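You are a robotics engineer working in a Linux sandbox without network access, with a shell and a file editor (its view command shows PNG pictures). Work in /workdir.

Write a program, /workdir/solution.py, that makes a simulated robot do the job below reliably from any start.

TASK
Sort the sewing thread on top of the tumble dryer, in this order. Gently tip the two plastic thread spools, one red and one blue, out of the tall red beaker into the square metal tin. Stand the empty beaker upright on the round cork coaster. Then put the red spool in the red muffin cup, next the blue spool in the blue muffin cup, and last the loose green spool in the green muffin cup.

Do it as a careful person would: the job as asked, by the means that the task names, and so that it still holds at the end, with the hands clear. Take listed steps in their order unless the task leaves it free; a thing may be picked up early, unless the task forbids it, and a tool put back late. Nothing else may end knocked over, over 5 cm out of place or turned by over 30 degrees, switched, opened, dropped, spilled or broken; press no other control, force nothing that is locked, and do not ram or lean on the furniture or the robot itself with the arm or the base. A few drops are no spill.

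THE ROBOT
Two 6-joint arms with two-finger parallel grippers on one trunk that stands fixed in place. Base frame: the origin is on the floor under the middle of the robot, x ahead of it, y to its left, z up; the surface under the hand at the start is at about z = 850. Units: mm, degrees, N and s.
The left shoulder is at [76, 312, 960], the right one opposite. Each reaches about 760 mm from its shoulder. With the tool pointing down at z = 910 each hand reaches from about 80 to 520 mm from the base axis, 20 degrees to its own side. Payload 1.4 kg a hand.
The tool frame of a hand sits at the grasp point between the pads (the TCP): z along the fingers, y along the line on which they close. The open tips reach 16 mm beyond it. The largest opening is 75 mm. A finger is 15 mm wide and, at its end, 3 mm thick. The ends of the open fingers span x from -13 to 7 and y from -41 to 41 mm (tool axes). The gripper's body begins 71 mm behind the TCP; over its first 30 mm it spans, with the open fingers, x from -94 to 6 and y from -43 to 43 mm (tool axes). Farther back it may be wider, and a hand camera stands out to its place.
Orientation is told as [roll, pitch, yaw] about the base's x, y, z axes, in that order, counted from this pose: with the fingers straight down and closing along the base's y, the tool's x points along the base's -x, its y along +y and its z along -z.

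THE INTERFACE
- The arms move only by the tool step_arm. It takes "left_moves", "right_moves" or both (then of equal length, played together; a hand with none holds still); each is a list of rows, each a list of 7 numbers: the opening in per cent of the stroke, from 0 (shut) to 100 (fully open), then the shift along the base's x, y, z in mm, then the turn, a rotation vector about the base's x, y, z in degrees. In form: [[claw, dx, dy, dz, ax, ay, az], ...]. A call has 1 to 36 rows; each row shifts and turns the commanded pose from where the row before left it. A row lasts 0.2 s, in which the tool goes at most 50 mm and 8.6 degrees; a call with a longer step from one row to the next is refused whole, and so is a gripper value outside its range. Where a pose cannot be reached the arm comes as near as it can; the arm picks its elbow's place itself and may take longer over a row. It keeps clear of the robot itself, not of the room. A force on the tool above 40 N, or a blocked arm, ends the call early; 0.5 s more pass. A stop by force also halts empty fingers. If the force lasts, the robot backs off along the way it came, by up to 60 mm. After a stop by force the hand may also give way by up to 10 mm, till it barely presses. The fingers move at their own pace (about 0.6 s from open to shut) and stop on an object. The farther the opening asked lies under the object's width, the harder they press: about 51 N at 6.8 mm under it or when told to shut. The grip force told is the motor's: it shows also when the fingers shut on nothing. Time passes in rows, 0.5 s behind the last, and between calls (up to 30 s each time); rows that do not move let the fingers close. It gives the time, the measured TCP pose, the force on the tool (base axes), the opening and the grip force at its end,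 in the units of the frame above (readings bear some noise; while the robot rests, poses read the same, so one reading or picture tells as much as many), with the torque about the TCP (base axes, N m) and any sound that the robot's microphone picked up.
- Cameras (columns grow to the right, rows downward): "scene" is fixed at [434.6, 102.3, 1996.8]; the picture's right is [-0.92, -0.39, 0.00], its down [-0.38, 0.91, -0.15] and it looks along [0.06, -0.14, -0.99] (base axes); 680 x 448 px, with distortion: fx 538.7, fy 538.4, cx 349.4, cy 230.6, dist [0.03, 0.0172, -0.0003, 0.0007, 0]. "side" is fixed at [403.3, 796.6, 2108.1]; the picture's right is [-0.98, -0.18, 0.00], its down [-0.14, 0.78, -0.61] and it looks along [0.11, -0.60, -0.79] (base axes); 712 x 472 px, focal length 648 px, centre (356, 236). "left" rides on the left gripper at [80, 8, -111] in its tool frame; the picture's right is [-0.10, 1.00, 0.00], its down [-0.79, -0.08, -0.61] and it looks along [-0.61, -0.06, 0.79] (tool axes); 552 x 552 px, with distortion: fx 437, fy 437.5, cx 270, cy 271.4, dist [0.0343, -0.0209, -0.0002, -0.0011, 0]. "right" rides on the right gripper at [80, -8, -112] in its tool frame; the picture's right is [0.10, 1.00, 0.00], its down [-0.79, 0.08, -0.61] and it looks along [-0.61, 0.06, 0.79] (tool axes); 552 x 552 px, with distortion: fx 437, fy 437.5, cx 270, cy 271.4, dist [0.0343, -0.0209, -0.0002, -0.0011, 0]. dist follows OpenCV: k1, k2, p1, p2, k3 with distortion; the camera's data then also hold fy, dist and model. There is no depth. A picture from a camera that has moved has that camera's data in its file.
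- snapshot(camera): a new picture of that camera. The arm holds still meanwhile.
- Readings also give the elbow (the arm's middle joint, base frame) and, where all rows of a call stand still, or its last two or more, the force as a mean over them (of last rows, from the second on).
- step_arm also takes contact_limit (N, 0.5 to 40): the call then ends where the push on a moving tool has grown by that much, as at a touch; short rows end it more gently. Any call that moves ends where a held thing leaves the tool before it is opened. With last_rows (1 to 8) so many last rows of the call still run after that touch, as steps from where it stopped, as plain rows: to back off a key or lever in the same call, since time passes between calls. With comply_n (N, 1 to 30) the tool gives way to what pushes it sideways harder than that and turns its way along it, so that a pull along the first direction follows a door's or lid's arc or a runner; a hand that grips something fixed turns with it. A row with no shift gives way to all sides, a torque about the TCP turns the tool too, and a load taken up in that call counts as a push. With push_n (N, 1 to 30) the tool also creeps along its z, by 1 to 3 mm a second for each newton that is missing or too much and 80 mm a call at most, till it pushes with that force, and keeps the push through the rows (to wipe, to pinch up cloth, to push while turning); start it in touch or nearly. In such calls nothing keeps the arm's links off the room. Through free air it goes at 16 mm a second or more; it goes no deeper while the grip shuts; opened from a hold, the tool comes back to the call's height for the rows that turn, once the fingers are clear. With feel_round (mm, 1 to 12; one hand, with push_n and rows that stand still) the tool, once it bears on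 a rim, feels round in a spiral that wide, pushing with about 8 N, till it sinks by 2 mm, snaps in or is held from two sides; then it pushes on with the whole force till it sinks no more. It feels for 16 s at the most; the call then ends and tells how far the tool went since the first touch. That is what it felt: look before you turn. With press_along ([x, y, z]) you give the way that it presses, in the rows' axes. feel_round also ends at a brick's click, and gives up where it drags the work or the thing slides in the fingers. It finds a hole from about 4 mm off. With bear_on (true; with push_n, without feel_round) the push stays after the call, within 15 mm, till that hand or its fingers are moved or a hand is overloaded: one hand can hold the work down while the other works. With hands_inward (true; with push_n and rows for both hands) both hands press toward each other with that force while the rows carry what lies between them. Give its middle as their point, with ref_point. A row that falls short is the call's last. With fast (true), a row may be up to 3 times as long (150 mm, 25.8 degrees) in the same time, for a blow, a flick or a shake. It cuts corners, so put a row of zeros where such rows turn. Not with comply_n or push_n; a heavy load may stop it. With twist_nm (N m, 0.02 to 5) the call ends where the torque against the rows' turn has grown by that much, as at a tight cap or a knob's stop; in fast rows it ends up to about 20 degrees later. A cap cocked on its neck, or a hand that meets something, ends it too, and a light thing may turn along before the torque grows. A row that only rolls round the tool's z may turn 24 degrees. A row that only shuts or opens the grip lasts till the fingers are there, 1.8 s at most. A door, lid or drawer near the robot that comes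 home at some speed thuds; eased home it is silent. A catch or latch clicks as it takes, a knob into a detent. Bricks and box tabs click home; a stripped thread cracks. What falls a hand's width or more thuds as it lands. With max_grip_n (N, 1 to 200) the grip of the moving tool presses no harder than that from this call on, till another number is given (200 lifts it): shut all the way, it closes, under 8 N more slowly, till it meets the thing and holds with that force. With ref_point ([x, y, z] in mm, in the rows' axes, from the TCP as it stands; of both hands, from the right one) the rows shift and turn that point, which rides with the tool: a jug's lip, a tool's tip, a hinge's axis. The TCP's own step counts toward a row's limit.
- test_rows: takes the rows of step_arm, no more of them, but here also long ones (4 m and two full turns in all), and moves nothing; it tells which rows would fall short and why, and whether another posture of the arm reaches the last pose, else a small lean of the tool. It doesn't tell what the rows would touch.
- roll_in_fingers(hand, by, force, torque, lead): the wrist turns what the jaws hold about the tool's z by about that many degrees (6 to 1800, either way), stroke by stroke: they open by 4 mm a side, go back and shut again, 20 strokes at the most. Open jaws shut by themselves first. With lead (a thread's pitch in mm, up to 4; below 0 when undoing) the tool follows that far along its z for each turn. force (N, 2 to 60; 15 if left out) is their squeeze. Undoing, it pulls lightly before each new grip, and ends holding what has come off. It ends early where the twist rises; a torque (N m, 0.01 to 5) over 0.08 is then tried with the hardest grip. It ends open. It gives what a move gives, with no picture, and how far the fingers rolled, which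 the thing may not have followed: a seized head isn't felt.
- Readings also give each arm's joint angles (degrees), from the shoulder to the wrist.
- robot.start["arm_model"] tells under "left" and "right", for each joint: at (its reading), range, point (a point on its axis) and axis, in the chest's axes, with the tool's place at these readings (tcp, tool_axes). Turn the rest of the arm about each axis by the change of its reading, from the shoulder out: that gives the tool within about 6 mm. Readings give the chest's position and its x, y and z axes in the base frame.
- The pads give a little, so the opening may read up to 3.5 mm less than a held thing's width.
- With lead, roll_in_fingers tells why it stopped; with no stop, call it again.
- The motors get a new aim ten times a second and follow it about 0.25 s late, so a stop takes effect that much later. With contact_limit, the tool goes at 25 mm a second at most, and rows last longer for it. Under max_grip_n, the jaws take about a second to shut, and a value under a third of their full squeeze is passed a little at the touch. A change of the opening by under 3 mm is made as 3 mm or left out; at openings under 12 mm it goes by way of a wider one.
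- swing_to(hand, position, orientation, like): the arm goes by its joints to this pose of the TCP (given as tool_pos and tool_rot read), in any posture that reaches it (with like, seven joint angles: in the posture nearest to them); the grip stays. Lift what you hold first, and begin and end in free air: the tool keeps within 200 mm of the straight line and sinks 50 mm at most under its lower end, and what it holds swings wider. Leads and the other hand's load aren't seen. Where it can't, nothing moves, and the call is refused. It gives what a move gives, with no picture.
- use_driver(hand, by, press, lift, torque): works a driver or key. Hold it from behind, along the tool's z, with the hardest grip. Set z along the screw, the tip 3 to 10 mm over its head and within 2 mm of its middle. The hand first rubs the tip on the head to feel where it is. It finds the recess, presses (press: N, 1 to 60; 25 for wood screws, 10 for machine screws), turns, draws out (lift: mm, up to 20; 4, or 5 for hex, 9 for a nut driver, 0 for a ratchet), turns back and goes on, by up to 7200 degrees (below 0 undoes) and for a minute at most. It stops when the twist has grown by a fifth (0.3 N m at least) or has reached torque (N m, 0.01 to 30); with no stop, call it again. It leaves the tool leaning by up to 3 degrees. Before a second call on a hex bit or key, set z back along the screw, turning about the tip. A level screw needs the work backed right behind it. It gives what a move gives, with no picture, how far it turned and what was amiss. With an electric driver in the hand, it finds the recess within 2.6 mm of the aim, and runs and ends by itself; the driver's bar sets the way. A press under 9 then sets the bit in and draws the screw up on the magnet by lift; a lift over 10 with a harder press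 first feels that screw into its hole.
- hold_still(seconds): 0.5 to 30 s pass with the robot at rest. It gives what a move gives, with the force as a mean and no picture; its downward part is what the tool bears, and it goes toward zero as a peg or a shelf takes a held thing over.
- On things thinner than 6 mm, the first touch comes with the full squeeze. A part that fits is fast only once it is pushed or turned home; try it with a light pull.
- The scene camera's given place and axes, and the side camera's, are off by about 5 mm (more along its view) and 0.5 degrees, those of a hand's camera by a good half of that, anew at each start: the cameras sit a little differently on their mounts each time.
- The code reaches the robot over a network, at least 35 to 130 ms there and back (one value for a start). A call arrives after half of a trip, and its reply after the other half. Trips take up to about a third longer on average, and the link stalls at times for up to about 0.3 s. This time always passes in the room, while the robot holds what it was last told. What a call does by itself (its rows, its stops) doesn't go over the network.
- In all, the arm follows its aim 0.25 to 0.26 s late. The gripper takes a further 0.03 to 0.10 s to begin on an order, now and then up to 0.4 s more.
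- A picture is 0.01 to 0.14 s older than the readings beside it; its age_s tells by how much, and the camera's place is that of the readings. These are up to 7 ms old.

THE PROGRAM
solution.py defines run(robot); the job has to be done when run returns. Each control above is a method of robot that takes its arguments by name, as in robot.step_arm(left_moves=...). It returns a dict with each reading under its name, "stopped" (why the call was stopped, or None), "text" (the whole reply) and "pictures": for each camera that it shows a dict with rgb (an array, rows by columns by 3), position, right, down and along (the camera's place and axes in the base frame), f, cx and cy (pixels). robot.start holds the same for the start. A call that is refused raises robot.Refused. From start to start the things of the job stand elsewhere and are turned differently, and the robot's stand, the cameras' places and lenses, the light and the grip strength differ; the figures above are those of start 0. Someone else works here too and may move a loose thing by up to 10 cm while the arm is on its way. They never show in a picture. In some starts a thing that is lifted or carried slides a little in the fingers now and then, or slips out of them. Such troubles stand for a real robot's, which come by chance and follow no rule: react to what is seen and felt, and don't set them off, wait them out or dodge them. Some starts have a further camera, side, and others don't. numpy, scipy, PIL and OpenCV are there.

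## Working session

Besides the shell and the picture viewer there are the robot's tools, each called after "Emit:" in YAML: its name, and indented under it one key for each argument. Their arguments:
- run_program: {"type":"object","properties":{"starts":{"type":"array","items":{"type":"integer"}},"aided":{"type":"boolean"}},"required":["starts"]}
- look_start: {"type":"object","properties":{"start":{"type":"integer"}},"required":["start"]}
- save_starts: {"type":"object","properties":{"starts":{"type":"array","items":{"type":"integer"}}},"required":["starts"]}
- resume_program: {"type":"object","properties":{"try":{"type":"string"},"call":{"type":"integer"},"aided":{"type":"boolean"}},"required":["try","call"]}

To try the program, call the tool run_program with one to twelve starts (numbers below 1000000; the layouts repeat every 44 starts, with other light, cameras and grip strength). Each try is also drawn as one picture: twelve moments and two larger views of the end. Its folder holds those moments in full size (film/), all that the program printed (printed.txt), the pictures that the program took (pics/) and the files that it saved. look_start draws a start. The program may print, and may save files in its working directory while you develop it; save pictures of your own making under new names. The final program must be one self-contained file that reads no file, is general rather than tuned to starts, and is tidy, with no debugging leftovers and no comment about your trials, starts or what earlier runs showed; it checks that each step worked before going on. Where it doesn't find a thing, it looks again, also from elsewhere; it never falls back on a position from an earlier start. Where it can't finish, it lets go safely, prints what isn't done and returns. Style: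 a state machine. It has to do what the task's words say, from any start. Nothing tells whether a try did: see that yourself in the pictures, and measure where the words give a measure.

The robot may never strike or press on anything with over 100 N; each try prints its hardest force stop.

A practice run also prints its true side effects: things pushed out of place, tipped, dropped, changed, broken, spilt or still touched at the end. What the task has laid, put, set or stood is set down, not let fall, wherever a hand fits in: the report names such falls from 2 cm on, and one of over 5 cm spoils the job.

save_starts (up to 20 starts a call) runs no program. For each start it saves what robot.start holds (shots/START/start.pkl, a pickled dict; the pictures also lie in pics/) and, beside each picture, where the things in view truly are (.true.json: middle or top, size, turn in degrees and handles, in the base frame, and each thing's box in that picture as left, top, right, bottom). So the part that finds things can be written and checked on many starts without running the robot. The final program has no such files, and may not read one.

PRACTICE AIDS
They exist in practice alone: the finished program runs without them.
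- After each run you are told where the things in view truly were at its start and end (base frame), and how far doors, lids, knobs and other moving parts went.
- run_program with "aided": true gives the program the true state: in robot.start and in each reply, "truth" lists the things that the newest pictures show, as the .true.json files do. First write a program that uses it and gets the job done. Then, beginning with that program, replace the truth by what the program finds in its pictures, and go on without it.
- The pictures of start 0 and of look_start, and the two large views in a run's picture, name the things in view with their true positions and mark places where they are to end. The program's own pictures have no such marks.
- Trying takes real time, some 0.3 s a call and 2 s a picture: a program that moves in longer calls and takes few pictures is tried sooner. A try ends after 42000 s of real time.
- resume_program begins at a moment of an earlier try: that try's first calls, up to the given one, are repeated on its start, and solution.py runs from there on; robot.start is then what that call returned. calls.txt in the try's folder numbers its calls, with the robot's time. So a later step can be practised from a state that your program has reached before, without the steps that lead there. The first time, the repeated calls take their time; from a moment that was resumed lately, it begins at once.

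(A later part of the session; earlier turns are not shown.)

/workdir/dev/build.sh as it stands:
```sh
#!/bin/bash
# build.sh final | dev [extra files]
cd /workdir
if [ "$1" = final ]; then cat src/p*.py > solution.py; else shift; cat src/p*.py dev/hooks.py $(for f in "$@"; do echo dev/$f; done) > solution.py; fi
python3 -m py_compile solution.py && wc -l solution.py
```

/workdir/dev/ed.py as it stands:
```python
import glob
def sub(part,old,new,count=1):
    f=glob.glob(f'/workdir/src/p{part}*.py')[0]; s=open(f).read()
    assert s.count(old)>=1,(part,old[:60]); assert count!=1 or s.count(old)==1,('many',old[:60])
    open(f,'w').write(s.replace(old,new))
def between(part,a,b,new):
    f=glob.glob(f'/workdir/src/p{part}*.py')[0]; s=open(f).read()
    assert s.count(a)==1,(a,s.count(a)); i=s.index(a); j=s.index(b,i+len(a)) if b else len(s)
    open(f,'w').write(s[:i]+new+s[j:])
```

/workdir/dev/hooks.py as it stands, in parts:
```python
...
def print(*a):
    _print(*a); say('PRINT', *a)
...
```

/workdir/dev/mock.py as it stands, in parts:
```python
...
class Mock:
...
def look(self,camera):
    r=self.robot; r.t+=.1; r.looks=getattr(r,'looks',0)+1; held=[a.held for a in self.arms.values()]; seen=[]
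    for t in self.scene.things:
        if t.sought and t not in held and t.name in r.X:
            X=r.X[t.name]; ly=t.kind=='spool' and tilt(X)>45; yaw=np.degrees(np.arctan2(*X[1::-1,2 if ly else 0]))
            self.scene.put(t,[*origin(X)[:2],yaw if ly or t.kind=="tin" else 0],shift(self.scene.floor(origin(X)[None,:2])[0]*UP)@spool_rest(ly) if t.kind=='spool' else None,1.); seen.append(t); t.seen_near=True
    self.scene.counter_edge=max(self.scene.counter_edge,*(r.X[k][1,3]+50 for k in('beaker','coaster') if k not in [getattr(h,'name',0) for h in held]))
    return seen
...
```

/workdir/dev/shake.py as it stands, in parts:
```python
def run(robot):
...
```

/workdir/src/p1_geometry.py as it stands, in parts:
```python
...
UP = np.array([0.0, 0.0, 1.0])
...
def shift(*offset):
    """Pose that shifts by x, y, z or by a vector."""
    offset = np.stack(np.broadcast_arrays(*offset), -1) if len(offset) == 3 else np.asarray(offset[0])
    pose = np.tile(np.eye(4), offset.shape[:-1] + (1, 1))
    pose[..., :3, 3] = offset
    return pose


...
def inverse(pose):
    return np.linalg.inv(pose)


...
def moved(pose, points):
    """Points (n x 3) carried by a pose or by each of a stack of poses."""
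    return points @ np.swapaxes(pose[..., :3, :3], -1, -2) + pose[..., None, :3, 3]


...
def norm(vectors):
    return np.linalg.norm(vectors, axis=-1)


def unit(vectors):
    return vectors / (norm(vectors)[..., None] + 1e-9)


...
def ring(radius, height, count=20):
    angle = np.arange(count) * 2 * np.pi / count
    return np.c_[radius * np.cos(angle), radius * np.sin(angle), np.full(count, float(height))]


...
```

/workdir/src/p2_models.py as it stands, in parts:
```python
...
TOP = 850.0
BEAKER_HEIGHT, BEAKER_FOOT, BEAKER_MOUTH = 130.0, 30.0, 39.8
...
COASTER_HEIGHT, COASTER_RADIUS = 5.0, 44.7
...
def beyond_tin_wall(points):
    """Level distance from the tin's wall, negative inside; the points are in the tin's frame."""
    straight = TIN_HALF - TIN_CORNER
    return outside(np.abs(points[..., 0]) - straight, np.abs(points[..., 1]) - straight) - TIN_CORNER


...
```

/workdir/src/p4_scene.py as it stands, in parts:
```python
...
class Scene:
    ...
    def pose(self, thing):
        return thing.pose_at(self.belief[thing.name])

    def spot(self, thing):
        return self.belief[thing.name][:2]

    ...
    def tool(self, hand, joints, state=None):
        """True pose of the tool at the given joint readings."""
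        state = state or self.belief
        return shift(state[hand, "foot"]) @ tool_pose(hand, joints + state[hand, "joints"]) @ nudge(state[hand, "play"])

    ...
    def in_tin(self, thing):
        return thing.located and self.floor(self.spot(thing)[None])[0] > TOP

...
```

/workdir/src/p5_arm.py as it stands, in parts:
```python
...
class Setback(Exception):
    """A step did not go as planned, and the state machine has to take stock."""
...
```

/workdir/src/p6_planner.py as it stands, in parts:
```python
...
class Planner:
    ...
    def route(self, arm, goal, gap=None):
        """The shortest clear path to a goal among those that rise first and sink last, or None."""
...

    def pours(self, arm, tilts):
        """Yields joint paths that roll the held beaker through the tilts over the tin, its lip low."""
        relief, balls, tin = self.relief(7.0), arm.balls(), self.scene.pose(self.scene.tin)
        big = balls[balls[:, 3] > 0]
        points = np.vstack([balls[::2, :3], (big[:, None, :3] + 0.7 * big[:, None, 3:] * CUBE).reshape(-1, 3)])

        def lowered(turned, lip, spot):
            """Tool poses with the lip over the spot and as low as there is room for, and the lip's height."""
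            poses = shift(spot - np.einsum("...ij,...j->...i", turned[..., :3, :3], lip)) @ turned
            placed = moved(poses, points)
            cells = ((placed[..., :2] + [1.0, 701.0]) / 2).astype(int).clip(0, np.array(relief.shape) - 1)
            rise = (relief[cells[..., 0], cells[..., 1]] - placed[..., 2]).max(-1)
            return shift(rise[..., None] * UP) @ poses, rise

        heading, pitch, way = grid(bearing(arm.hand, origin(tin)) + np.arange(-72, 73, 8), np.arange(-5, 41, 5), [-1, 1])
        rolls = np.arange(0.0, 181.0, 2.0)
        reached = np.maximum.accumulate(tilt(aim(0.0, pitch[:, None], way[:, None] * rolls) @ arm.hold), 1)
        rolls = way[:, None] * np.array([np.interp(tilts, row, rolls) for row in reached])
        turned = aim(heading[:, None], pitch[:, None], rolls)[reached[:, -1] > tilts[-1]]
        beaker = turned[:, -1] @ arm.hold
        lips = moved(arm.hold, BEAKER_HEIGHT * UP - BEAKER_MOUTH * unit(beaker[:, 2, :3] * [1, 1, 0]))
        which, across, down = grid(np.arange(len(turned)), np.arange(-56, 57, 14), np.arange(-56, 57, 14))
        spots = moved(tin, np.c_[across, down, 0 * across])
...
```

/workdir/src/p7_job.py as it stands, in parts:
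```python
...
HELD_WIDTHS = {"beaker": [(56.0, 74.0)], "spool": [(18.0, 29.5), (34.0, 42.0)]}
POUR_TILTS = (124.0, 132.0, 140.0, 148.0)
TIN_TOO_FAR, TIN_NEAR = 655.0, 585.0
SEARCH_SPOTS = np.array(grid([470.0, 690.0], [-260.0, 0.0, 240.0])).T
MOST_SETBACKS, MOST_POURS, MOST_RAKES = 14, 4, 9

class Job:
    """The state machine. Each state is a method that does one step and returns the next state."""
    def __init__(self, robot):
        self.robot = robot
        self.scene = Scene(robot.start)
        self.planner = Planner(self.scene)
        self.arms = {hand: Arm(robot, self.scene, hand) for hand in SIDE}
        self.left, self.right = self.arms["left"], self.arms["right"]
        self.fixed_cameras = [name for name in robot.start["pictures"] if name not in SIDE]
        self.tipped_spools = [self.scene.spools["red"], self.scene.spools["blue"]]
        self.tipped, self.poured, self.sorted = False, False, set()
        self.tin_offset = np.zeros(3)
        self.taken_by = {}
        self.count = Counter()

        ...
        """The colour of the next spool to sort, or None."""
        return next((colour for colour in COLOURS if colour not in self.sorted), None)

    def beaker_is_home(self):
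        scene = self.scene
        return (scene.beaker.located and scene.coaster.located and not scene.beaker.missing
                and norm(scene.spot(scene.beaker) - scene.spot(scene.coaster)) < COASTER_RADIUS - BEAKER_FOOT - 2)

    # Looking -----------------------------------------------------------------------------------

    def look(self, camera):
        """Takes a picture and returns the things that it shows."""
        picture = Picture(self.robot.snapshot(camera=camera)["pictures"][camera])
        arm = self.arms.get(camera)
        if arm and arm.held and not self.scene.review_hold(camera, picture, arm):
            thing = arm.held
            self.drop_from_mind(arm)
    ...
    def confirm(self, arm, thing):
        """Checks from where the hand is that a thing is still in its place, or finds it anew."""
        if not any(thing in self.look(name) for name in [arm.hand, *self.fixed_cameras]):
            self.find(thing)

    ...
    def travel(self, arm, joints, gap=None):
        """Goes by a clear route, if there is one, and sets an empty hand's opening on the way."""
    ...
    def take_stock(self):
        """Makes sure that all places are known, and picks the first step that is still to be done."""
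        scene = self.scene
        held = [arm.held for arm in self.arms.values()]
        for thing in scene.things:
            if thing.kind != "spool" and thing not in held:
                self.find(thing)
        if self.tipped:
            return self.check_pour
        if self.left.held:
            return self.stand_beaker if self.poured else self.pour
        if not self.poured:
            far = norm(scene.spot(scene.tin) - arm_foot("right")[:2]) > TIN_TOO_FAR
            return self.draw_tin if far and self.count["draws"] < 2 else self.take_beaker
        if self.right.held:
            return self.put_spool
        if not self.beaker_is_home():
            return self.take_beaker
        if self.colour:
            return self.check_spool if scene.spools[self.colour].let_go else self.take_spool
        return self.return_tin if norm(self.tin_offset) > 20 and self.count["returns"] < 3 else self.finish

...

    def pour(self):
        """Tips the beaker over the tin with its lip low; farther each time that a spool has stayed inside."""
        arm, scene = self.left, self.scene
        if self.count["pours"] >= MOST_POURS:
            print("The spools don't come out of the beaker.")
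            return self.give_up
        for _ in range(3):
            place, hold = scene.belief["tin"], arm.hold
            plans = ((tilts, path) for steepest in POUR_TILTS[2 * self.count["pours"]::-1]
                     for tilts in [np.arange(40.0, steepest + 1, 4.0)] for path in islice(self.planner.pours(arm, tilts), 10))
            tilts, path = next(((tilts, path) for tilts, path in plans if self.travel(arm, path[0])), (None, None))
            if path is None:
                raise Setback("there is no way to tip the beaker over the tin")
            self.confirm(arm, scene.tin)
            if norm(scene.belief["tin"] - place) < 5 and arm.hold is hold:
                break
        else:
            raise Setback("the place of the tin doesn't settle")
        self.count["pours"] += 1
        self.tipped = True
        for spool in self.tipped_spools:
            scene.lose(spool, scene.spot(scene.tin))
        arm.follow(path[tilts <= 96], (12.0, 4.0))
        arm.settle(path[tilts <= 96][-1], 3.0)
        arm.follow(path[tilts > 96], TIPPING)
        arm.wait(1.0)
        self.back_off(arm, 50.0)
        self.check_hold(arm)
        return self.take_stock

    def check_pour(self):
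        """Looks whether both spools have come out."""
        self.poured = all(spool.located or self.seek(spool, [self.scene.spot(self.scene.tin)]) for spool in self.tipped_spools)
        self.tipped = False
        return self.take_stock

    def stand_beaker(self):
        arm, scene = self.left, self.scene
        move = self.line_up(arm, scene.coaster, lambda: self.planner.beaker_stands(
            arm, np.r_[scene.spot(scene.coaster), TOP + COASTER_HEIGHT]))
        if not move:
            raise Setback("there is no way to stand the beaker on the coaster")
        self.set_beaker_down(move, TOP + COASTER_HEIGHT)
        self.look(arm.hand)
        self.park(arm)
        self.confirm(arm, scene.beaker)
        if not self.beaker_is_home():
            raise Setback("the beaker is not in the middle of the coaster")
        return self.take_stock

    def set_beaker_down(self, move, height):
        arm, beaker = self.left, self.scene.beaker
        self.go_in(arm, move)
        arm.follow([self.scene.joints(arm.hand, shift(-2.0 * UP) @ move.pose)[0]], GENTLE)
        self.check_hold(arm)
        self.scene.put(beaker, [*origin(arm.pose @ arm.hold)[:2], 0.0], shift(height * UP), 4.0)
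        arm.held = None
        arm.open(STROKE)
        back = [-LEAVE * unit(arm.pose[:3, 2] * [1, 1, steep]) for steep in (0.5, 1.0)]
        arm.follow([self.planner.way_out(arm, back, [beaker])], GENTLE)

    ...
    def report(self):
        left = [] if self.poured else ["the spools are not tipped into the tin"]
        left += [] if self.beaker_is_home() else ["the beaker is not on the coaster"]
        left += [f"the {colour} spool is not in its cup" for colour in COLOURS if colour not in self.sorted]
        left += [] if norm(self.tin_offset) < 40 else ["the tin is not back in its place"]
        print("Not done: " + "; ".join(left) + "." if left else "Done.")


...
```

```bash
cd /workdir/dev && python3 - <<'E'
from ed import *
sub(6,'''    def pours(self, arm, tilts):
        """Yields joint paths that roll the held beaker through the tilts over the tin, its lip low."""''','''    def pours(self, arm, tilts, sides):
        """Yields joint paths that roll the held beaker to a side, through the tilts, with its lip low over the tin."""''')
sub(6,"np.arange(-5, 41, 5), [-1, 1])","np.arange(-5, 41, 5), sides)")
between(7,'''    def pour(self):''','''            self.confirm(arm, scene.tin)''','''    def pour(self):
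        """Tips the beaker over the tin. Spools that jam come free when it is tipped to the other side, or farther."""
        arm, scene, attempt = self.left, self.scene, self.count["pours"]
        if attempt >= len(POUR_TILTS):
            print("The spools don't come out of the beaker.")
            return self.give_up
        sides = [-self.pour_side] if attempt else [-1, 1]
        choices = [(POUR_TILTS[attempt], sides), (POUR_TILTS[attempt] + 8, [-1, 1]), (POUR_TILTS[0], [-1, 1])]
        for _ in range(3):
            place, hold = scene.belief["tin"], arm.hold
            plans = ((tilts, path) for steepest, sides in choices for tilts in [np.arange(40.0, steepest + 1, 4.0)]
                     for path in islice(self.planner.pours(arm, tilts, sides), 10))
            tilts, path = next(((tilts, path) for tilts, path in plans if self.travel(arm, path[0])), (None, None))
            if path is None:
                raise Setback("there is no way to tip the beaker over the tin")
''')
sub(7,'''        self.tipped = True
''','''        self.tipped, self.pour_side = True, int(np.sign(scene.tool(arm.hand, path[0])[2, 1]))
''')
sub(7,"POUR_TILTS = (124.0, 132.0, 140.0, 148.0)","POUR_TILTS = (124.0, 124.0, 140.0, 140.0, 148.0)")
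sub(7,"MOST_SETBACKS, MOST_POURS, MOST_RAKES = 14, 4, 9","MOST_SETBACKS, MOST_RAKES = 14, 9")
sub(7,'''        self.tipped, self.poured, self.sorted = False, False, set()
''','''        self.tipped, self.poured, self.stood, self.sorted = False, False, False, set()
        self.pour_side, self.spilt = 0, []
''')
between(7,'''    def beaker_is_home(self):''','''    # Looking ---''','''    def beaker_is_home(self):
        """Whether the beaker stands on the coaster; it has to be well centred before the job goes on."""
        scene = self.scene
        limit = 20.0 if self.stood else min(9.0 + 2.0 * self.count["stands"], COASTER_RADIUS - BEAKER_FOOT)
        return (scene.beaker.located and scene.coaster.located and not scene.beaker.missing
                and norm(scene.spot(scene.beaker) - scene.spot(scene.coaster)) < limit)

''')
sub(7,'''            return self.take_beaker
        if self.colour:
''','''            self.stood = False
            return self.take_beaker
        self.stood = True
        if self.colour:
''')
sub(7,'''        self.set_beaker_down(move, TOP + COASTER_HEIGHT)
''','''        self.count["stands"] += 1
        self.set_beaker_down(move)
''')
sub(7,"def set_beaker_down(self, move, height):","def set_beaker_down(self, move):")
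sub(7,"shift(height * UP), 4.0)","shift((TOP + COASTER_HEIGHT) * UP), 4.0)")
sub(7,'''        self.tipped = False
        return self.take_stock
''','''        self.tipped = False
        self.spilt = [spool for spool in self.tipped_spools if spool.located and not self.scene.in_tin(spool)]
        return self.take_stock
''')
sub(7,'''        left += [] if self.beaker_is_home()''','''        left += [f"the {spool.name} landed beside the tin" for spool in self.spilt]
        left += [] if self.beaker_is_home()''')
E
grep -n "def aim" -A8 ../src/p1_geometry.py; ./build.sh final; cat > pourside.py <<'E'
from mock import *
def pour(self):
    arm=self.left; o=[]
    for steep,sides in ((124,[-1]),(124,[1]),(140,[-1]),(140,[1])):
        tilts=np.arange(40.,steep+1,4); p=next((p for p in islice(self.planner.pours(arm,tilts,sides),10) if self.planner.route(arm,p[0]) is not None),None)
        if p is None: o.append('none'); continue
        B=self.scene.tool('left',p)@arm.hold; lip=moved(B,ring(40,130,36))[...,2].min(-1)-854; fl=unit(B[-1,:3,2]*[1,1,0]); L=moved(B[-1],ring(40,130,36)); L=L[L[:,2].argmin()]
        Ti=inverse(self.scene.pose(self.scene.tin)); run=next(d for d in range(0,400,4) if beyond_tin_wall(moved(Ti,(L+fl*d)[None]))[0]>0)
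        o.append('%+d lip %2.0f/%2.0f/%2.0f run %3d'%(np.sign(self.scene.tool('left',p[0])[2,1]),lip[15],lip[18],lip[-1],run))
    print(self.robot.no,*o,sep=' | ',flush=True)
Job.pour=pour
for n in map(int,sys.argv[1:]):
    m=Mock(n); m.no=n; j=Job(m)
    for t in j.scene.things: t.located=False
    look(j,'scene'); j.run()
E
(python3 pourside.py $(seq 0 16) $(seq 18 21) > m1.txt 2>&1 & python3 pourside.py $(seq 22 43) > m2.txt 2>&1; wait); cut -c1-130 m1.txt m2.txt
```

```text
78:def aim(heading, pitch, roll=0.0):
79-    """Tool turned to a heading, pitched down from level and rolled; camera beneath at no roll."""
80-    return turn(2, heading) @ turn(1, 90.0 + np.asarray(pitch)) @ turn(2, roll)
81-
82-
83-def grid(*axes):
84-    """All combinations of the values, as one flat array for each axis."""
85-    return [a.ravel() for a in np.meshgrid(*axes, indexing="ij")]
86-
1926 solution.py
0 | -1 lip 42/34/21 run 200 | +1 lip 27/ 7/ 6 run 140 | -1 lip 48/36/21 run 172 | +1 lip 47/37/28 run 168
1 | -1 lip 38/16/ 8 run 152 | +1 lip 27/11/ 7 run 128 | -1 lip 43/30/23 run 196 | +1 lip 49/31/32 run 144
2 | -1 lip 34/ 7/ 7 run 144 | +1 lip 34/ 8/ 6 run 168 | -1 lip 36/17/12 run 148 | +1 lip 36/17/12 run 148
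3 | -1 lip 36/15/ 9 run 156 | +1 lip 39/18/ 9 run 148 | -1 lip 49/31/26 run 200 | +1 lip 43/31/29 run 156
4 | -1 lip 44/28/20 run 184 | +1 lip 42/29/15 run 152 | -1 lip 50/46/23 run 160 | +1 lip 44/34/20 run 160
5 | -1 lip 40/16/ 6 run 172 | +1 lip 28/ 8/ 6 run 128 | -1 lip 46/39/23 run 208 | +1 lip 51/32/28 run 148
6 | -1 lip 41/28/ 8 run 172 | +1 lip 25/ 7/ 7 run 148 | -1 lip 46/39/21 run 180 | +1 lip 40/17/12 run 140
7 | -1 lip 26/ 9/ 5 run 136 | +1 lip 29/ 7/ 6 run 120 | -1 lip 41/28/21 run 184 | +1 lip 42/28/28 run 144
8 | -1 lip 36/13/ 9 run 168 | +1 lip 29/ 7/ 5 run 160 | -1 lip 44/34/27 run 192 | +1 lip 48/31/27 run 156
9 | -1 lip 27/ 7/ 6 run 156 | +1 lip 25/ 7/ 7 run 144 | -1 lip 46/39/21 run 188 | +1 lip 51/33/28 run 144
10 | -1 lip 35/16/ 9 run 156 | +1 lip 37/11/ 9 run 144 | -1 lip 42/25/18 run 188 | +1 lip 32/20/18 run 136
11 | -1 lip 41/25/ 7 run 180 | +1 lip 34/ 9/ 6 run 172 | -1 lip 48/34/20 run 180 | +1 lip 46/28/23 run 168
12 | -1 lip 36/14/ 9 run 160 | +1 lip 29/ 7/ 4 run 152 | -1 lip 45/34/29 run 204 | +1 lip 48/31/27 run 152
13 | -1 lip 37/15/ 7 run 156 | +1 lip 29/ 9/ 6 run 124 | -1 lip 43/31/20 run 184 | +1 lip 46/31/29 run 144
14 | -1 lip 40/15/ 6 run 164 | +1 lip 35/ 9/ 6 run 144 | -1 lip 43/26/20 run 168 | +1 lip 41/28/20 run 148
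15 | -1 lip 40/29/ 6 run 156 | +1 lip 35/ 7/ 6 run 132 | -1 lip 46/39/21 run 204 | +1 lip 49/32/28 run 144
16 | -1 lip 36/15/ 9 run 156 | +1 lip 36/12/ 9 run 124 | -1 lip 43/31/29 run 184 | +1 lip 50/33/34 run 144
18 | -1 lip 38/16/ 8 run 160 | +1 lip 34/ 6/ 6 run 148 | -1 lip 36/19/10 run 172 | +1 lip 42/31/28 run 144
19 | -1 lip 40/21/ 7 run 148 | +1 lip 28/ 7/ 7 run 108 | -1 lip 45/36/21 run 196 | +1 lip 38/18/12 run 128
20 | -1 lip 41/19/ 7 run 148 | +1 lip 28/ 9/ 6 run 120 | -1 lip 43/31/20 run 180 | +1 lip 46/30/28 run 144
21 | -1 lip 42/29/10 run 188 | +1 lip 34/10/ 6 run 172 | -1 lip 48/34/20 run 176 | +1 lip 48/28/23 run 172
22 | -1 lip 38/14/ 7 run 160 | +1 lip 29/ 7/ 5 run 148 | -1 lip 49/30/24 run 188 | +1 lip 43/30/31 run 144
23 | -1 lip 37/16/ 7 run 148 | +1 lip 29/ 7/ 5 run 124 | -1 lip 42/30/12 run 184 | +1 lip 45/28/23 run 144
24 | -1 lip 42/19/ 9 run 148 | +1 lip 32/12/ 9 run 124 | -1 lip 46/28/26 run 168 | +1 lip 46/28/26 run 144
25 | -1 lip 34/ 7/ 5 run 136 | +1 lip 34/ 5/ 7 run 160 | -1 lip 42/30/10 run 180 | +1 lip 51/32/28 run 148
26 | -1 lip 41/28/ 8 run 196 | +1 lip 27/ 7/ 7 run 148 | -1 lip 44/36/12 run 188 | +1 lip 36/17/12 run 160
27 | -1 lip 40/24/19 run 176 | +1 lip 34/ 6/ 6 run 144 | -1 lip 45/39/12 run 204 | +1 lip 41/22/12 run 148
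28 | -1 lip 41/28/ 6 run 176 | +1 lip 26/ 7/ 6 run 160 | -1 lip 45/36/21 run 176 | +1 lip 37/17/12 run 148
29 | -1 lip 34/ 7/ 7 run 136 | +1 lip 28/ 7/ 6 run 140 | -1 lip 40/19/10 run 168 | +1 lip 41/28/21 run 148
30 | -1 lip 41/20/ 9 run 152 | +1 lip 32/13/13 run 112 | -1 lip 48/42/21 run 196 | +1 lip 46/30/28 run 144
31 | -1 lip 38/21/13 run 156 | +1 lip 29/ 5/ 7 run 124 | -1 lip 43/28/21 run 184 | +1 lip 41/34/21 run 144
32 | -1 lip 38/17/ 8 run 156 | +1 lip 34/ 6/ 6 run 144 | -1 lip 43/28/21 run 196 | +1 lip 49/31/28 run 144
33 | -1 lip 44/30/19 run 204 | +1 lip 29/13/13 run 124 | -1 lip 46/41/21 run 188 | +1 lip 49/31/28 run 144
34 | -1 lip 38/16/ 7 run 156 | +1 lip 25/ 7/ 5 run 112 | -1 lip 37/18/10 run 160 | +1 lip 36/18/10 run 136
35 | -1 lip 40/23/ 7 run 144 | +1 lip 29/11/ 5 run 116 | -1 lip 41/22/12 run 164 | +1 lip 39/24/12 run 144
36 | -1 lip 34/10/ 7 run 164 | +1 lip 34/ 7/ 5 run 148 | -1 lip 45/37/12 run 200 | +1 lip 40/22/12 run 152
37 | -1 lip 38/16/ 9 run 168 | +1 lip 34/ 6/ 7 run 148 | -1 lip 46/39/21 run 216 | +1 lip 49/32/28 run 144
38 | -1 lip 40/15/ 7 run 160 | +1 lip 35/ 7/ 7 run 136 | -1 lip 46/39/21 run 196 | +1 lip 40/22/12 run 148
39 | -1 lip 40/29/ 7 run 168 | +1 lip 35/ 8/ 5 run 140 | -1 lip 46/39/21 run 192 | +1 lip 47/33/21 run 164
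40 | -1 lip 42/19/13 run 152 | +1 lip 28/11/12 run 120 | -1 lip 45/37/29 run 192 | +1 lip 43/29/27 run 144
41 | -1 lip 41/21/13 run 164 | +1 lip 28/ 9/ 6 run 120 | -1 lip 43/31/20 run 188 | +1 lip 48/31/29 run 144
42 | -1 lip 37/16/ 7 run 152 | +1 lip 26/ 9/ 6 run 108 | -1 lip 40/23/20 run 176 | +1 lip 43/28/23 run 148
43 | -1 lip 40/15/ 7 run 156 | +1 lip 34/ 7/ 6 run 136 | -1 lip 44/35/12 run 200 | +1 lip 45/31/21 run 148
```

```bash
cd /workdir && ls && ls dev && wc -l src/*.py && cat dev/build.sh && cat dev/states.sh
```

```text
__pycache__
dev
pics
runs
shots
solution.py
src
start0
a.txt
align.py
b.txt
build.sh
c.py
cache
cal.py
cal2.py
cal3.py
cal4.py
calls.py
cmds.py
cmp.py
common.py
ed.py
ex1.py
ex2.py
ex3.py
f.py
g.py
holds.py
hooks.py
hv.py
j3.py
k.py
k2.py
kin.py
lag.py
lay.py
lib.py
m1.txt
m2.txt
mock.py
mont.py
o.py
ov.py
pourdata.py
pouronly.py
pours.py
pourside.py
q.py
reach.py
ring.py
ringtest.py
room.py
rp.py
seq.py
settletest.py
shake.py
states.sh
stretch.py
summ.py
swingtest.py
t.py
t1.py
t2.py
t3.py
t4.py
t5.py
t6.py
tcfit.py
tcs.py
tcshared.py
tr.py
traildata.py
trailfit.py
truecam.py
v.py
vreg.py
vshow.py
z.png
zoom.py
   172 src/p1_geometry.py
   146 src/p2_models.py
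   184 src/p3_vision.py
   378 src/p4_scene.py
   147 src/p5_arm.py
   407 src/p6_planner.py
   492 src/p7_job.py
  1926 total
#!/bin/bash
# build.sh final | dev [extra files]
cd /workdir
if [ "$1" = final ]; then cat src/p*.py > solution.py; else shift; cat src/p*.py dev/hooks.py $(for f in "$@"; do echo dev/$f; done) > solution.py; fi
python3 -m py_compile solution.py && wc -l solution.py
#!/bin/bash
for d in "$@"; do echo -n "$d: "; grep -E "^==|^PRINT" /workdir/runs/$d/dev.txt | sed -E 's/^== ([a-z_]+) #([0-9]+).*/\1/; s/PRINT Setback: (.{0,40}).*/[\1]/; s/PRINT //; s/take_beaker/B/; s/check_pour/k/; s/^pour/P/; s/stand_beaker/S/; s/take_spool/t/; s/free_spool/F/; s/put_spool/p/; s/check_spool/c/; s/draw_tin/D/; s/return_tin/R/; s/finish/./; s/recover/!/' | tr -d '\n'; echo; done
```

```bash
cd /workdir && cat src/p7*.py
```

```text
# ----------------------------------------------------------------------------------------------
# The job
# ----------------------------------------------------------------------------------------------

GRIP_N = {"beaker": 25.0, "spool": 15.0, "tin": 40.0}
HELD_WIDTHS = {"beaker": [(56.0, 74.0)], "spool": [(18.0, 29.5), (34.0, 42.0)]}
POUR_TILTS = (124.0, 124.0, 140.0, 140.0, 148.0)
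TIN_TOO_FAR, TIN_NEAR = 655.0, 585.0
SEARCH_SPOTS = np.array(grid([470.0, 690.0], [-260.0, 0.0, 240.0])).T
MOST_SETBACKS, MOST_RAKES = 14, 9


class Job:
    """The state machine. Each state is a method that does one step and returns the next state."""

    def __init__(self, robot):
        self.robot = robot
        self.scene = Scene(robot.start)
        self.planner = Planner(self.scene)
        self.arms = {hand: Arm(robot, self.scene, hand) for hand in SIDE}
        self.left, self.right = self.arms["left"], self.arms["right"]
        self.fixed_cameras = [name for name in robot.start["pictures"] if name not in SIDE]
        self.tipped_spools = [self.scene.spools["red"], self.scene.spools["blue"]]
        self.tipped, self.poured, self.stood, self.sorted = False, False, False, set()
        self.pour_side, self.spilt = 0, []
        self.tin_offset = np.zeros(3)
        self.taken_by = {}
        self.count = Counter()

    def run(self):
        state = self.survey
        while state:
            try:
                state = state()
            except (Setback, self.robot.Refused) as trouble:
                print("Setback:", trouble)
                self.count["setbacks"] += 1
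                if state != self.give_up:
                    state = self.recover if self.count["setbacks"] <= MOST_SETBACKS else self.give_up
                elif self.count["setbacks"] > MOST_SETBACKS + 4:
                    state = self.report

    # What is left to do ------------------------------------------------------------------------

    @property
    def colour(self):
        """The colour of the next spool to sort, or None."""
        return next((colour for colour in COLOURS if colour not in self.sorted), None)

    def beaker_is_home(self):
        """Whether the beaker stands on the coaster; it has to be well centred before the job goes on."""
        scene = self.scene
        limit = 20.0 if self.stood else min(9.0 + 2.0 * self.count["stands"], COASTER_RADIUS - BEAKER_FOOT)
        return (scene.beaker.located and scene.coaster.located and not scene.beaker.missing
                and norm(scene.spot(scene.beaker) - scene.spot(scene.coaster)) < limit)

    # Looking -----------------------------------------------------------------------------------

    def look(self, camera):
        """Takes a picture and returns the things that it shows."""
        picture = Picture(self.robot.snapshot(camera=camera)["pictures"][camera])
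        arm = self.arms.get(camera)
        if arm and arm.held and not self.scene.review_hold(camera, picture, arm):
            thing = arm.held
            self.drop_from_mind(arm)
            raise Setback(f"the {thing.name} is not in the hand")
        return self.scene.update(camera, picture, self.arms)

    def inspect(self, arm, target, distance, avoid=()):
        """Looks at a point with a hand's camera; returns the things seen."""
        for move in islice(self.planner.viewpoints(arm, target, distance, avoid), 10):
            if self.travel(arm, move.joints, None if arm.held else STROKE):
                return self.look(arm.hand)
        return []

    def examine(self, arm, thing, distance):
        """Looks at a thing from near by, and from elsewhere if that doesn't show it."""
        places = []
        for _ in range(3):
            self.find(thing)
            if thing in self.inspect(arm, origin(self.scene.pose(thing)), distance, places):
                return
            places.append(origin(arm.pose @ self.scene.eye(arm.hand)))
        self.find(thing)

    def seek(self, thing, spots):
        """Looks for a thing with all cameras, then over each spot; returns whether it was seen."""
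        for arm in self.arms.values():
            self.park(arm)
        if any(thing in self.look(name) for name in [*self.fixed_cameras, *SIDE]):
            return True
        for spot in spots:
            for arm in sorted(self.arms.values(), key=lambda arm: norm(spot - arm_foot(arm.hand)[:2])):
                if not arm.held and norm(spot - arm_foot(arm.hand)[:2]) < 780:
                    if thing in self.inspect(arm, np.r_[spot, TOP], 340.0):
                        return True
                    self.park(arm)
        return False

    def find(self, thing):
        """Makes sure that a thing's place is known."""
        if thing.located and not thing.missing:
            return
        last = self.scene.spot(thing) if thing.located else thing.hint
        spots = SEARCH_SPOTS if last is None else [last, *sorted(SEARCH_SPOTS, key=lambda spot: norm(spot - last))]
        if not self.seek(thing, spots):
            self.count["setbacks"] += 3
            raise Setback(f"the {thing.name} is nowhere to be seen")

    def confirm(self, arm, thing):
        """Checks from where the hand is that a thing is still in its place, or finds it anew."""
        if not any(thing in self.look(name) for name in [arm.hand, *self.fixed_cameras]):
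            self.find(thing)

    # Moving ------------------------------------------------------------------------------------

    def travel(self, arm, joints, gap=None):
        """Goes by a clear route, if there is one, and sets an empty hand's opening on the way."""
        other = self.right if arm is self.left else self.left
        if origin(tool_pose(arm.hand, joints))[0] > HOME[0] + 30:
            self.park(other)
        route = self.planner.route(arm, joints, max(arm.gap, gap or 0.0))
        if route is None:
            return False
        if gap is not None:
            arm.claw = 100.0 * gap / STROKE
        arm.follow(route, STEADY if arm.held else BRISK)
        return True

    def park(self, arm):
        """Takes a hand up and back to its own side, from where its camera overlooks the top."""
        side = SIDE[arm.hand]
        home = solve_joints(arm.hand, shift(HOME * [1, side, 1]) @ aim(-25.0 * side, 45.0 if arm.held else 58.0))[0]
        if not arm.is_at(home) and not self.travel(arm, home, None if arm.held else STROKE):
            arm.follow([np.clip(arm.joints + 20 * RAISE, JOINT_LOW, JOINT_HIGH), home], STEADY)

    def back_off(self, arm, length, skip=()):
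        """Leaves a tight place upwards, or back along the fingers where that is clearer."""
        ways = [way[0] for way in steep_entries(arm.pose, length, 0.0)]
        arm.follow([self.planner.way_out(arm, ways, skip)], GENTLE)

    def line_up(self, arm, thing, plan):
        """Goes before the best move that plan() yields and looks from there, till the plan holds; None if none."""
        drift = np.inf
        for looks in range(6):
            for move in islice(plan(), 10):
                lookout = self.planner.lookout(arm, move, thing)
                if looks and (arm.is_at(lookout) or arm.is_behind(move.way[0])):
                    if move.gap is not None and abs(move.gap - arm.gap) > 3:
                        arm.open(move.gap)
                    return move
                if self.travel(arm, lookout, move.gap):
                    break
            else:
                return None
            if looks >= 2 and drift < 8:
                return move
            arm.settle(lookout, 7.0)
            before = self.scene.spot(thing)
            self.confirm(arm, thing)
            drift = norm(self.scene.spot(thing) - before)
        raise Setback(f"the place of the {thing.name} doesn't settle")

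    def go_in(self, arm, move):
        """Follows a move's way in, truing the arm up before the last stretch; returns the height missed."""
        for joints, within in zip([*move.way, move.joints], [5.0, 2.8, 2.3][-len(move.way) - 1:]):
            arm.follow([joints], GENTLE)
            arm.settle(joints, within)
        return arm.pose[2, 3] - move.pose[2, 3]

    def take(self, arm, thing, move):
        """Goes in, grips and lifts a thing, checking by the fingers' gap and by sight that it is held."""
        if self.go_in(arm, move) > (12.0 if thing is self.scene.beaker else 7.0):
            raise Setback(f"something is in the way of the grip on the {thing.name}")
        arm.close(GRIP_N[thing.kind])
        hold = inverse(arm.pose) @ self.scene.pose(thing)
        if not self.has_width(arm, thing):
            raise Setback(f"the fingers missed the {thing.name}")
        arm.held, arm.hold = thing, seated(hold) if thing.kind == "spool" else shift(0.0, -hold[1, 3], 0.0) @ hold
        thing.located, self.taken_by[thing] = False, move
        self.back_off(arm, 30.0 if thing is self.scene.beaker else 50.0)
        self.check_hold(arm)
        self.look(arm.hand)

    def has_width(self, arm, thing):
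        return any(low < arm.gap < high for low, high in HELD_WIDTHS[thing.kind])

    def check_hold(self, arm):
        if not self.has_width(arm, arm.held):
            raise Setback(f"the {arm.held.name} has slipped out of the fingers")

    def drop_from_mind(self, arm):
        self.scene.lose(arm.held, origin(arm.pose))
        arm.held = None

    def slide_tin(self, offset):
        """Pinches the tin's wall and slides it along the top; returns whether a hand could do so."""
        scene, tin = self.scene, self.scene.tin
        best = {arm: next(self.planner.tin_drags(arm, offset), None) for arm in self.arms.values() if not arm.held}
        arm = max((arm for arm in best if best[arm]), key=lambda arm: best[arm].merit, default=None)
        move = arm and self.line_up(arm, tin, lambda: self.planner.tin_drags(arm, offset))
        if not move:
            return False
        if self.go_in(arm, move) > 8.0:
            raise Setback("something is in the way of the grip on the tin")
        start, riders = scene.spot(tin), [thing for thing in scene.things if scene.in_tin(thing)]
        arm.close(GRIP_N["tin"])
        gripped = origin(arm.pose)
        try:
            arm.follow(move.sequel, GENTLE)
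            arm.settle(move.sequel[-1], 3.0)
        finally:
            self.tin_offset += (origin(arm.pose) - gripped) * [1, 1, 0]
            for thing in riders:
                scene.slide(thing, origin(arm.pose) - gripped, 7.0)
        expected = scene.spot(tin)
        arm.open(move.gap)
        self.back_off(arm, 50.0)
        self.park(arm)
        for name in [*self.fixed_cameras, *SIDE]:
            self.look(name)
        self.tin_offset[:2] += scene.spot(tin) - expected
        if norm(scene.spot(tin) - start) < 0.3 * norm(offset):
            raise Setback("the tin did not come along")
        return True

    # States ------------------------------------------------------------------------------------

    def survey(self):
        for name in self.fixed_cameras:
            self.scene.update(name, Picture(self.robot.start["pictures"][name]), self.arms)
        for hand, arm in self.arms.items():
            self.scene.follow_hand(hand, Picture(self.robot.start["pictures"][hand]), arm)
            pose = read_pose(self.robot.start, hand)
            rises = np.linspace(0.0, max(TOP + 150.0 - pose[2, 3], 0.0), 6)[1:]
            arm.follow(solve_joints(hand, shift(rises[:, None] * UP) @ pose)[0], STEADY)
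            self.park(arm)
        for name in [*self.fixed_cameras, *SIDE]:
            self.look(name)
        return self.take_stock

    def take_stock(self):
        """Makes sure that all places are known, and picks the first step that is still to be done."""
        scene = self.scene
        held = [arm.held for arm in self.arms.values()]
        for thing in scene.things:
            if thing.kind != "spool" and thing not in held:
                self.find(thing)
        if self.tipped:
            return self.check_pour
        if self.left.held:
            return self.stand_beaker if self.poured else self.pour
        if not self.poured:
            far = norm(scene.spot(scene.tin) - arm_foot("right")[:2]) > TIN_TOO_FAR
            return self.draw_tin if far and self.count["draws"] < 2 else self.take_beaker
        if self.right.held:
            return self.put_spool
        if not self.beaker_is_home():
            self.stood = False
            return self.take_beaker
        self.stood = True
        if self.colour:
            return self.check_spool if scene.spools[self.colour].let_go else self.take_spool
        return self.return_tin if norm(self.tin_offset) > 20 and self.count["returns"] < 3 else self.finish

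    def draw_tin(self):
        """Brings a far tin within reach; it is put back at the end."""
        self.count["draws"] += 1
        scene = self.scene
        offset = self.planner.tin_shift(min(TIN_NEAR, norm(scene.spot(scene.tin) - arm_foot("right")[:2]) - 50))
        if norm(offset) > 15:
            self.slide_tin(offset)
        return self.take_stock

    def take_beaker(self):
        """Grips the beaker from the side, after a close look at the coaster, which it will hide."""
        arm, beaker = self.left, self.scene.beaker
        if not self.scene.coaster.seen_near:
            self.inspect(arm, origin(self.scene.pose(self.scene.coaster)), 250.0)
        self.examine(arm, beaker, 330.0)
        move = self.line_up(arm, beaker, lambda: self.planner.beaker_grips(arm))
        if not move:
            raise Setback("there is no way to grip the beaker")
        self.take(arm, beaker, move)
        return self.take_stock

    def pour(self):
        """Tips the beaker over the tin. Spools that jam come free when it is tipped to the other side, or farther."""
        arm, scene, attempt = self.left, self.scene, self.count["pours"]
        if attempt >= len(POUR_TILTS):
            print("The spools don't come out of the beaker.")
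            return self.give_up
        sides = [-self.pour_side] if attempt else [-1, 1]
        choices = [(POUR_TILTS[attempt], sides), (POUR_TILTS[attempt] + 8, [-1, 1]), (POUR_TILTS[0], [-1, 1])]
        for _ in range(3):
            place, hold = scene.belief["tin"], arm.hold
            plans = ((tilts, path) for steepest, sides in choices for tilts in [np.arange(40.0, steepest + 1, 4.0)]
                     for path in islice(self.planner.pours(arm, tilts, sides), 10))
            tilts, path = next(((tilts, path) for tilts, path in plans if self.travel(arm, path[0])), (None, None))
            if path is None:
                raise Setback("there is no way to tip the beaker over the tin")
            self.confirm(arm, scene.tin)
            if norm(scene.belief["tin"] - place) < 5 and arm.hold is hold:
                break
        else:
            raise Setback("the place of the tin doesn't settle")
        self.count["pours"] += 1
        self.tipped, self.pour_side = True, int(np.sign(scene.tool(arm.hand, path[0])[2, 1]))
        for spool in self.tipped_spools:
            scene.lose(spool, scene.spot(scene.tin))
        arm.follow(path[tilts <= 96], (12.0, 4.0))
        arm.settle(path[tilts <= 96][-1], 3.0)
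        arm.follow(path[tilts > 96], TIPPING)
        arm.wait(1.0)
        self.back_off(arm, 50.0)
        self.check_hold(arm)
        return self.take_stock

    def check_pour(self):
        """Looks whether both spools have come out."""
        self.poured = all(spool.located or self.seek(spool, [self.scene.spot(self.scene.tin)]) for spool in self.tipped_spools)
        self.tipped = False
        self.spilt = [spool for spool in self.tipped_spools if spool.located and not self.scene.in_tin(spool)]
        return self.take_stock

    def stand_beaker(self):
        arm, scene = self.left, self.scene
        move = self.line_up(arm, scene.coaster, lambda: self.planner.beaker_stands(
            arm, np.r_[scene.spot(scene.coaster), TOP + COASTER_HEIGHT]))
        if not move:
            raise Setback("there is no way to stand the beaker on the coaster")
        self.count["stands"] += 1
        self.set_beaker_down(move)
        self.look(arm.hand)
        self.park(arm)
        self.confirm(arm, scene.beaker)
        if not self.beaker_is_home():
            raise Setback("the beaker is not in the middle of the coaster")
        return self.take_stock

    def set_beaker_down(self, move):
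        arm, beaker = self.left, self.scene.beaker
        self.go_in(arm, move)
        arm.follow([self.scene.joints(arm.hand, shift(-2.0 * UP) @ move.pose)[0]], GENTLE)
        self.check_hold(arm)
        self.scene.put(beaker, [*origin(arm.pose @ arm.hold)[:2], 0.0], shift((TOP + COASTER_HEIGHT) * UP), 4.0)
        arm.held = None
        arm.open(STROKE)
        back = [-LEAVE * unit(arm.pose[:3, 2] * [1, 1, steep]) for steep in (0.5, 1.0)]
        arm.follow([self.planner.way_out(arm, back, [beaker])], GENTLE)

    def take_spool(self):
        """Picks the next spool up, unless it first has to be freed from a wall or from the other."""
        arm, spool, cup = self.right, self.scene.spools[self.colour], self.scene.cups[self.colour]
        self.examine(arm, spool, 210.0)
        best = next(self.planner.spool_grips(arm, spool, cup), None)
        wanted = 1.0 - 2.0 * self.count[spool, "rakes"] if self.scene.in_tin(spool) else -np.inf
        if not best or best.merit < wanted:
            return self.free_spool
        move = self.line_up(arm, spool, lambda: self.planner.spool_grips(arm, spool, cup))
        if not move:
            return self.free_spool
        self.take(arm, spool, move)
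        return self.put_spool

    def free_spool(self):
        """Rakes a spool, or the one in its way, into the open; else draws the tin nearer."""
        scene, wanted = self.scene, self.scene.spools[self.colour]
        self.count[wanted, "rakes"] += 1
        if self.count[wanted, "rakes"] > MOST_RAKES:
            raise Setback(f"the {wanted.name} can't be freed")
        near = [spool for spool in scene.spools.values() if spool.located and norm(scene.spot(spool) - scene.spot(wanted)) < 70]
        options = []
        for gain, spool, way in self.planner.rake_ways(wanted, near)[:3]:
            for arm, bonus in ((self.right, 2.5), (self.left, 0.0)):
                move = next(self.planner.rakes(arm, spool, way), None)
                if move:
                    options.append((0.7 * gain + min(move.merit, 8.0) + bonus, arm, spool, way))
        if not options or self.count[wanted, "rakes"] % 4 == 0:
            return self.draw_tin if scene.in_tin(wanted) else self.take_spool
        _, arm, spool, way = max(options, key=lambda option: option[0])
        place = scene.spot(spool)
        move = self.line_up(arm, spool, lambda: self.planner.rakes(arm, spool, way) if norm(scene.spot(spool) - place) < 12 else [])
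        if move:
            self.go_in(arm, move._replace(room=0.0))
            arm.follow(move.sequel[:1], RAKING)
            arm.follow(move.sequel[1:], GENTLE)
            scene.slide(spool, 0.6 * RAKE_STROKE * way, 15.0)
            scene.belief.loosen("tin", [3.0, 3.0, 2.0])
        return self.take_spool

    def put_spool(self):
        """Lowers the held spool into its cup and lets go."""
        arm, scene, spool = self.right, self.scene, self.right.held
        cup, width = scene.cups[spool.colour], 2 * (SPOOL_FLANGE if arm.gap < 32 else SPOOL_HALF)
        move = self.line_up(arm, cup, lambda: self.planner.cup_drops(arm, cup, arm.hold, width))
        if not move:
            raise Setback(f"there is no way to reach into the {cup.name}")
        self.go_in(arm, move)
        self.check_hold(arm)
        self.drop_from_mind(arm)
        spool.let_go = True
        arm.open(width + RELEASE)
        arm.follow(move.way[::-1], GENTLE)
        arm.open(width + 4 * RELEASE)
        if arm.gap < width + 2 * RELEASE:
            self.shed_cup(arm, move, width)
        return self.take_stock

    def check_spool(self):
        """Looks whether the spool that was let go lies anywhere but in its cup."""
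        arm, scene, spool = self.right, self.scene, self.scene.spools[self.colour]
        self.examine(arm, scene.cups[self.colour], 230.0)
        for name in self.fixed_cameras:
            self.look(name)
        first = origin(arm.pose @ scene.eye(arm.hand))
        stray = spool.located and spool in self.inspect(arm, origin(scene.pose(spool)), 210.0, [first])
        spool.let_go = False
        if stray:
            raise Setback(f"the {spool.name} has missed its cup")
        self.sorted.add(spool.colour)
        spool.sought = spool.located = False
        return self.take_stock

    def shed_cup(self, arm, move, width):
        """Sets a cup back that the opening fingers have caught from inside."""
        arm.follow([*move.way, move.joints], GENTLE)
        arm.open(width + 1.0)
        arm.follow(move.way[::-1], GENTLE)

    def return_tin(self):
        self.count["returns"] += 1
        if not any(self.slide_tin(-share * self.tin_offset) for share in (1.0, 0.85, 0.6)):
            raise Setback("there is no way to put the tin back")
        return self.take_stock

    def finish(self):
        """Takes the hands clear, and looks whether all that was done still holds."""
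        for arm in self.arms.values():
            self.park(arm)
        for name in [*self.fixed_cameras, "left"]:
            self.look(name)
        return self.report if self.beaker_is_home() else self.take_stock

    def recover(self):
        """Lets go of anything that isn't properly held, withdraws, and looks round."""
        for arm in self.arms.values():
            arm.wait(0.5)
            if arm.held and not self.has_width(arm, arm.held):
                self.drop_from_mind(arm)
            if arm.pose[2, 3] < TOP + 130:
                if not arm.held:
                    arm.open(min(max(arm.gap + 8, 34.0), STROKE))
                self.back_off(arm, 60.0)
            self.park(arm)
            arm.anchor()
        for thing in self.scene.things:
            if thing.located:
                self.scene.belief.loosen(thing.name, [3.0, 3.0, 0.0])
        for name in [*self.fixed_cameras, *SIDE]:
            self.look(name)
        return self.take_stock

    def give_up(self):
        """Sets down what is held where it was taken from, and takes the hands clear."""
        for arm in self.arms.values():
            if arm.held and self.has_width(arm, arm.held):
                move = self.taken_by[arm.held]
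                self.travel(arm, self.scene.joints(arm.hand, shift(30 * UP) @ move.pose)[0])
                arm.follow([move.joints], GENTLE)
                arm.held = None
                arm.open(move.gap)
                arm.follow(move.way[::-1], GENTLE)
            arm.held = None
            self.park(arm)
        if norm(self.tin_offset) > 20:
            self.slide_tin(-self.tin_offset)
        return self.report

    def report(self):
        left = [] if self.poured else ["the spools are not tipped into the tin"]
        left += [f"the {spool.name} landed beside the tin" for spool in self.spilt]
        left += [] if self.beaker_is_home() else ["the beaker is not on the coaster"]
        left += [f"the {colour} spool is not in its cup" for colour in COLOURS if colour not in self.sorted]
        left += [] if norm(self.tin_offset) < 40 else ["the tin is not back in its place"]
        print("Not done: " + "; ".join(left) + "." if left else "Done.")


def run(robot):
    Job(robot).run()
```

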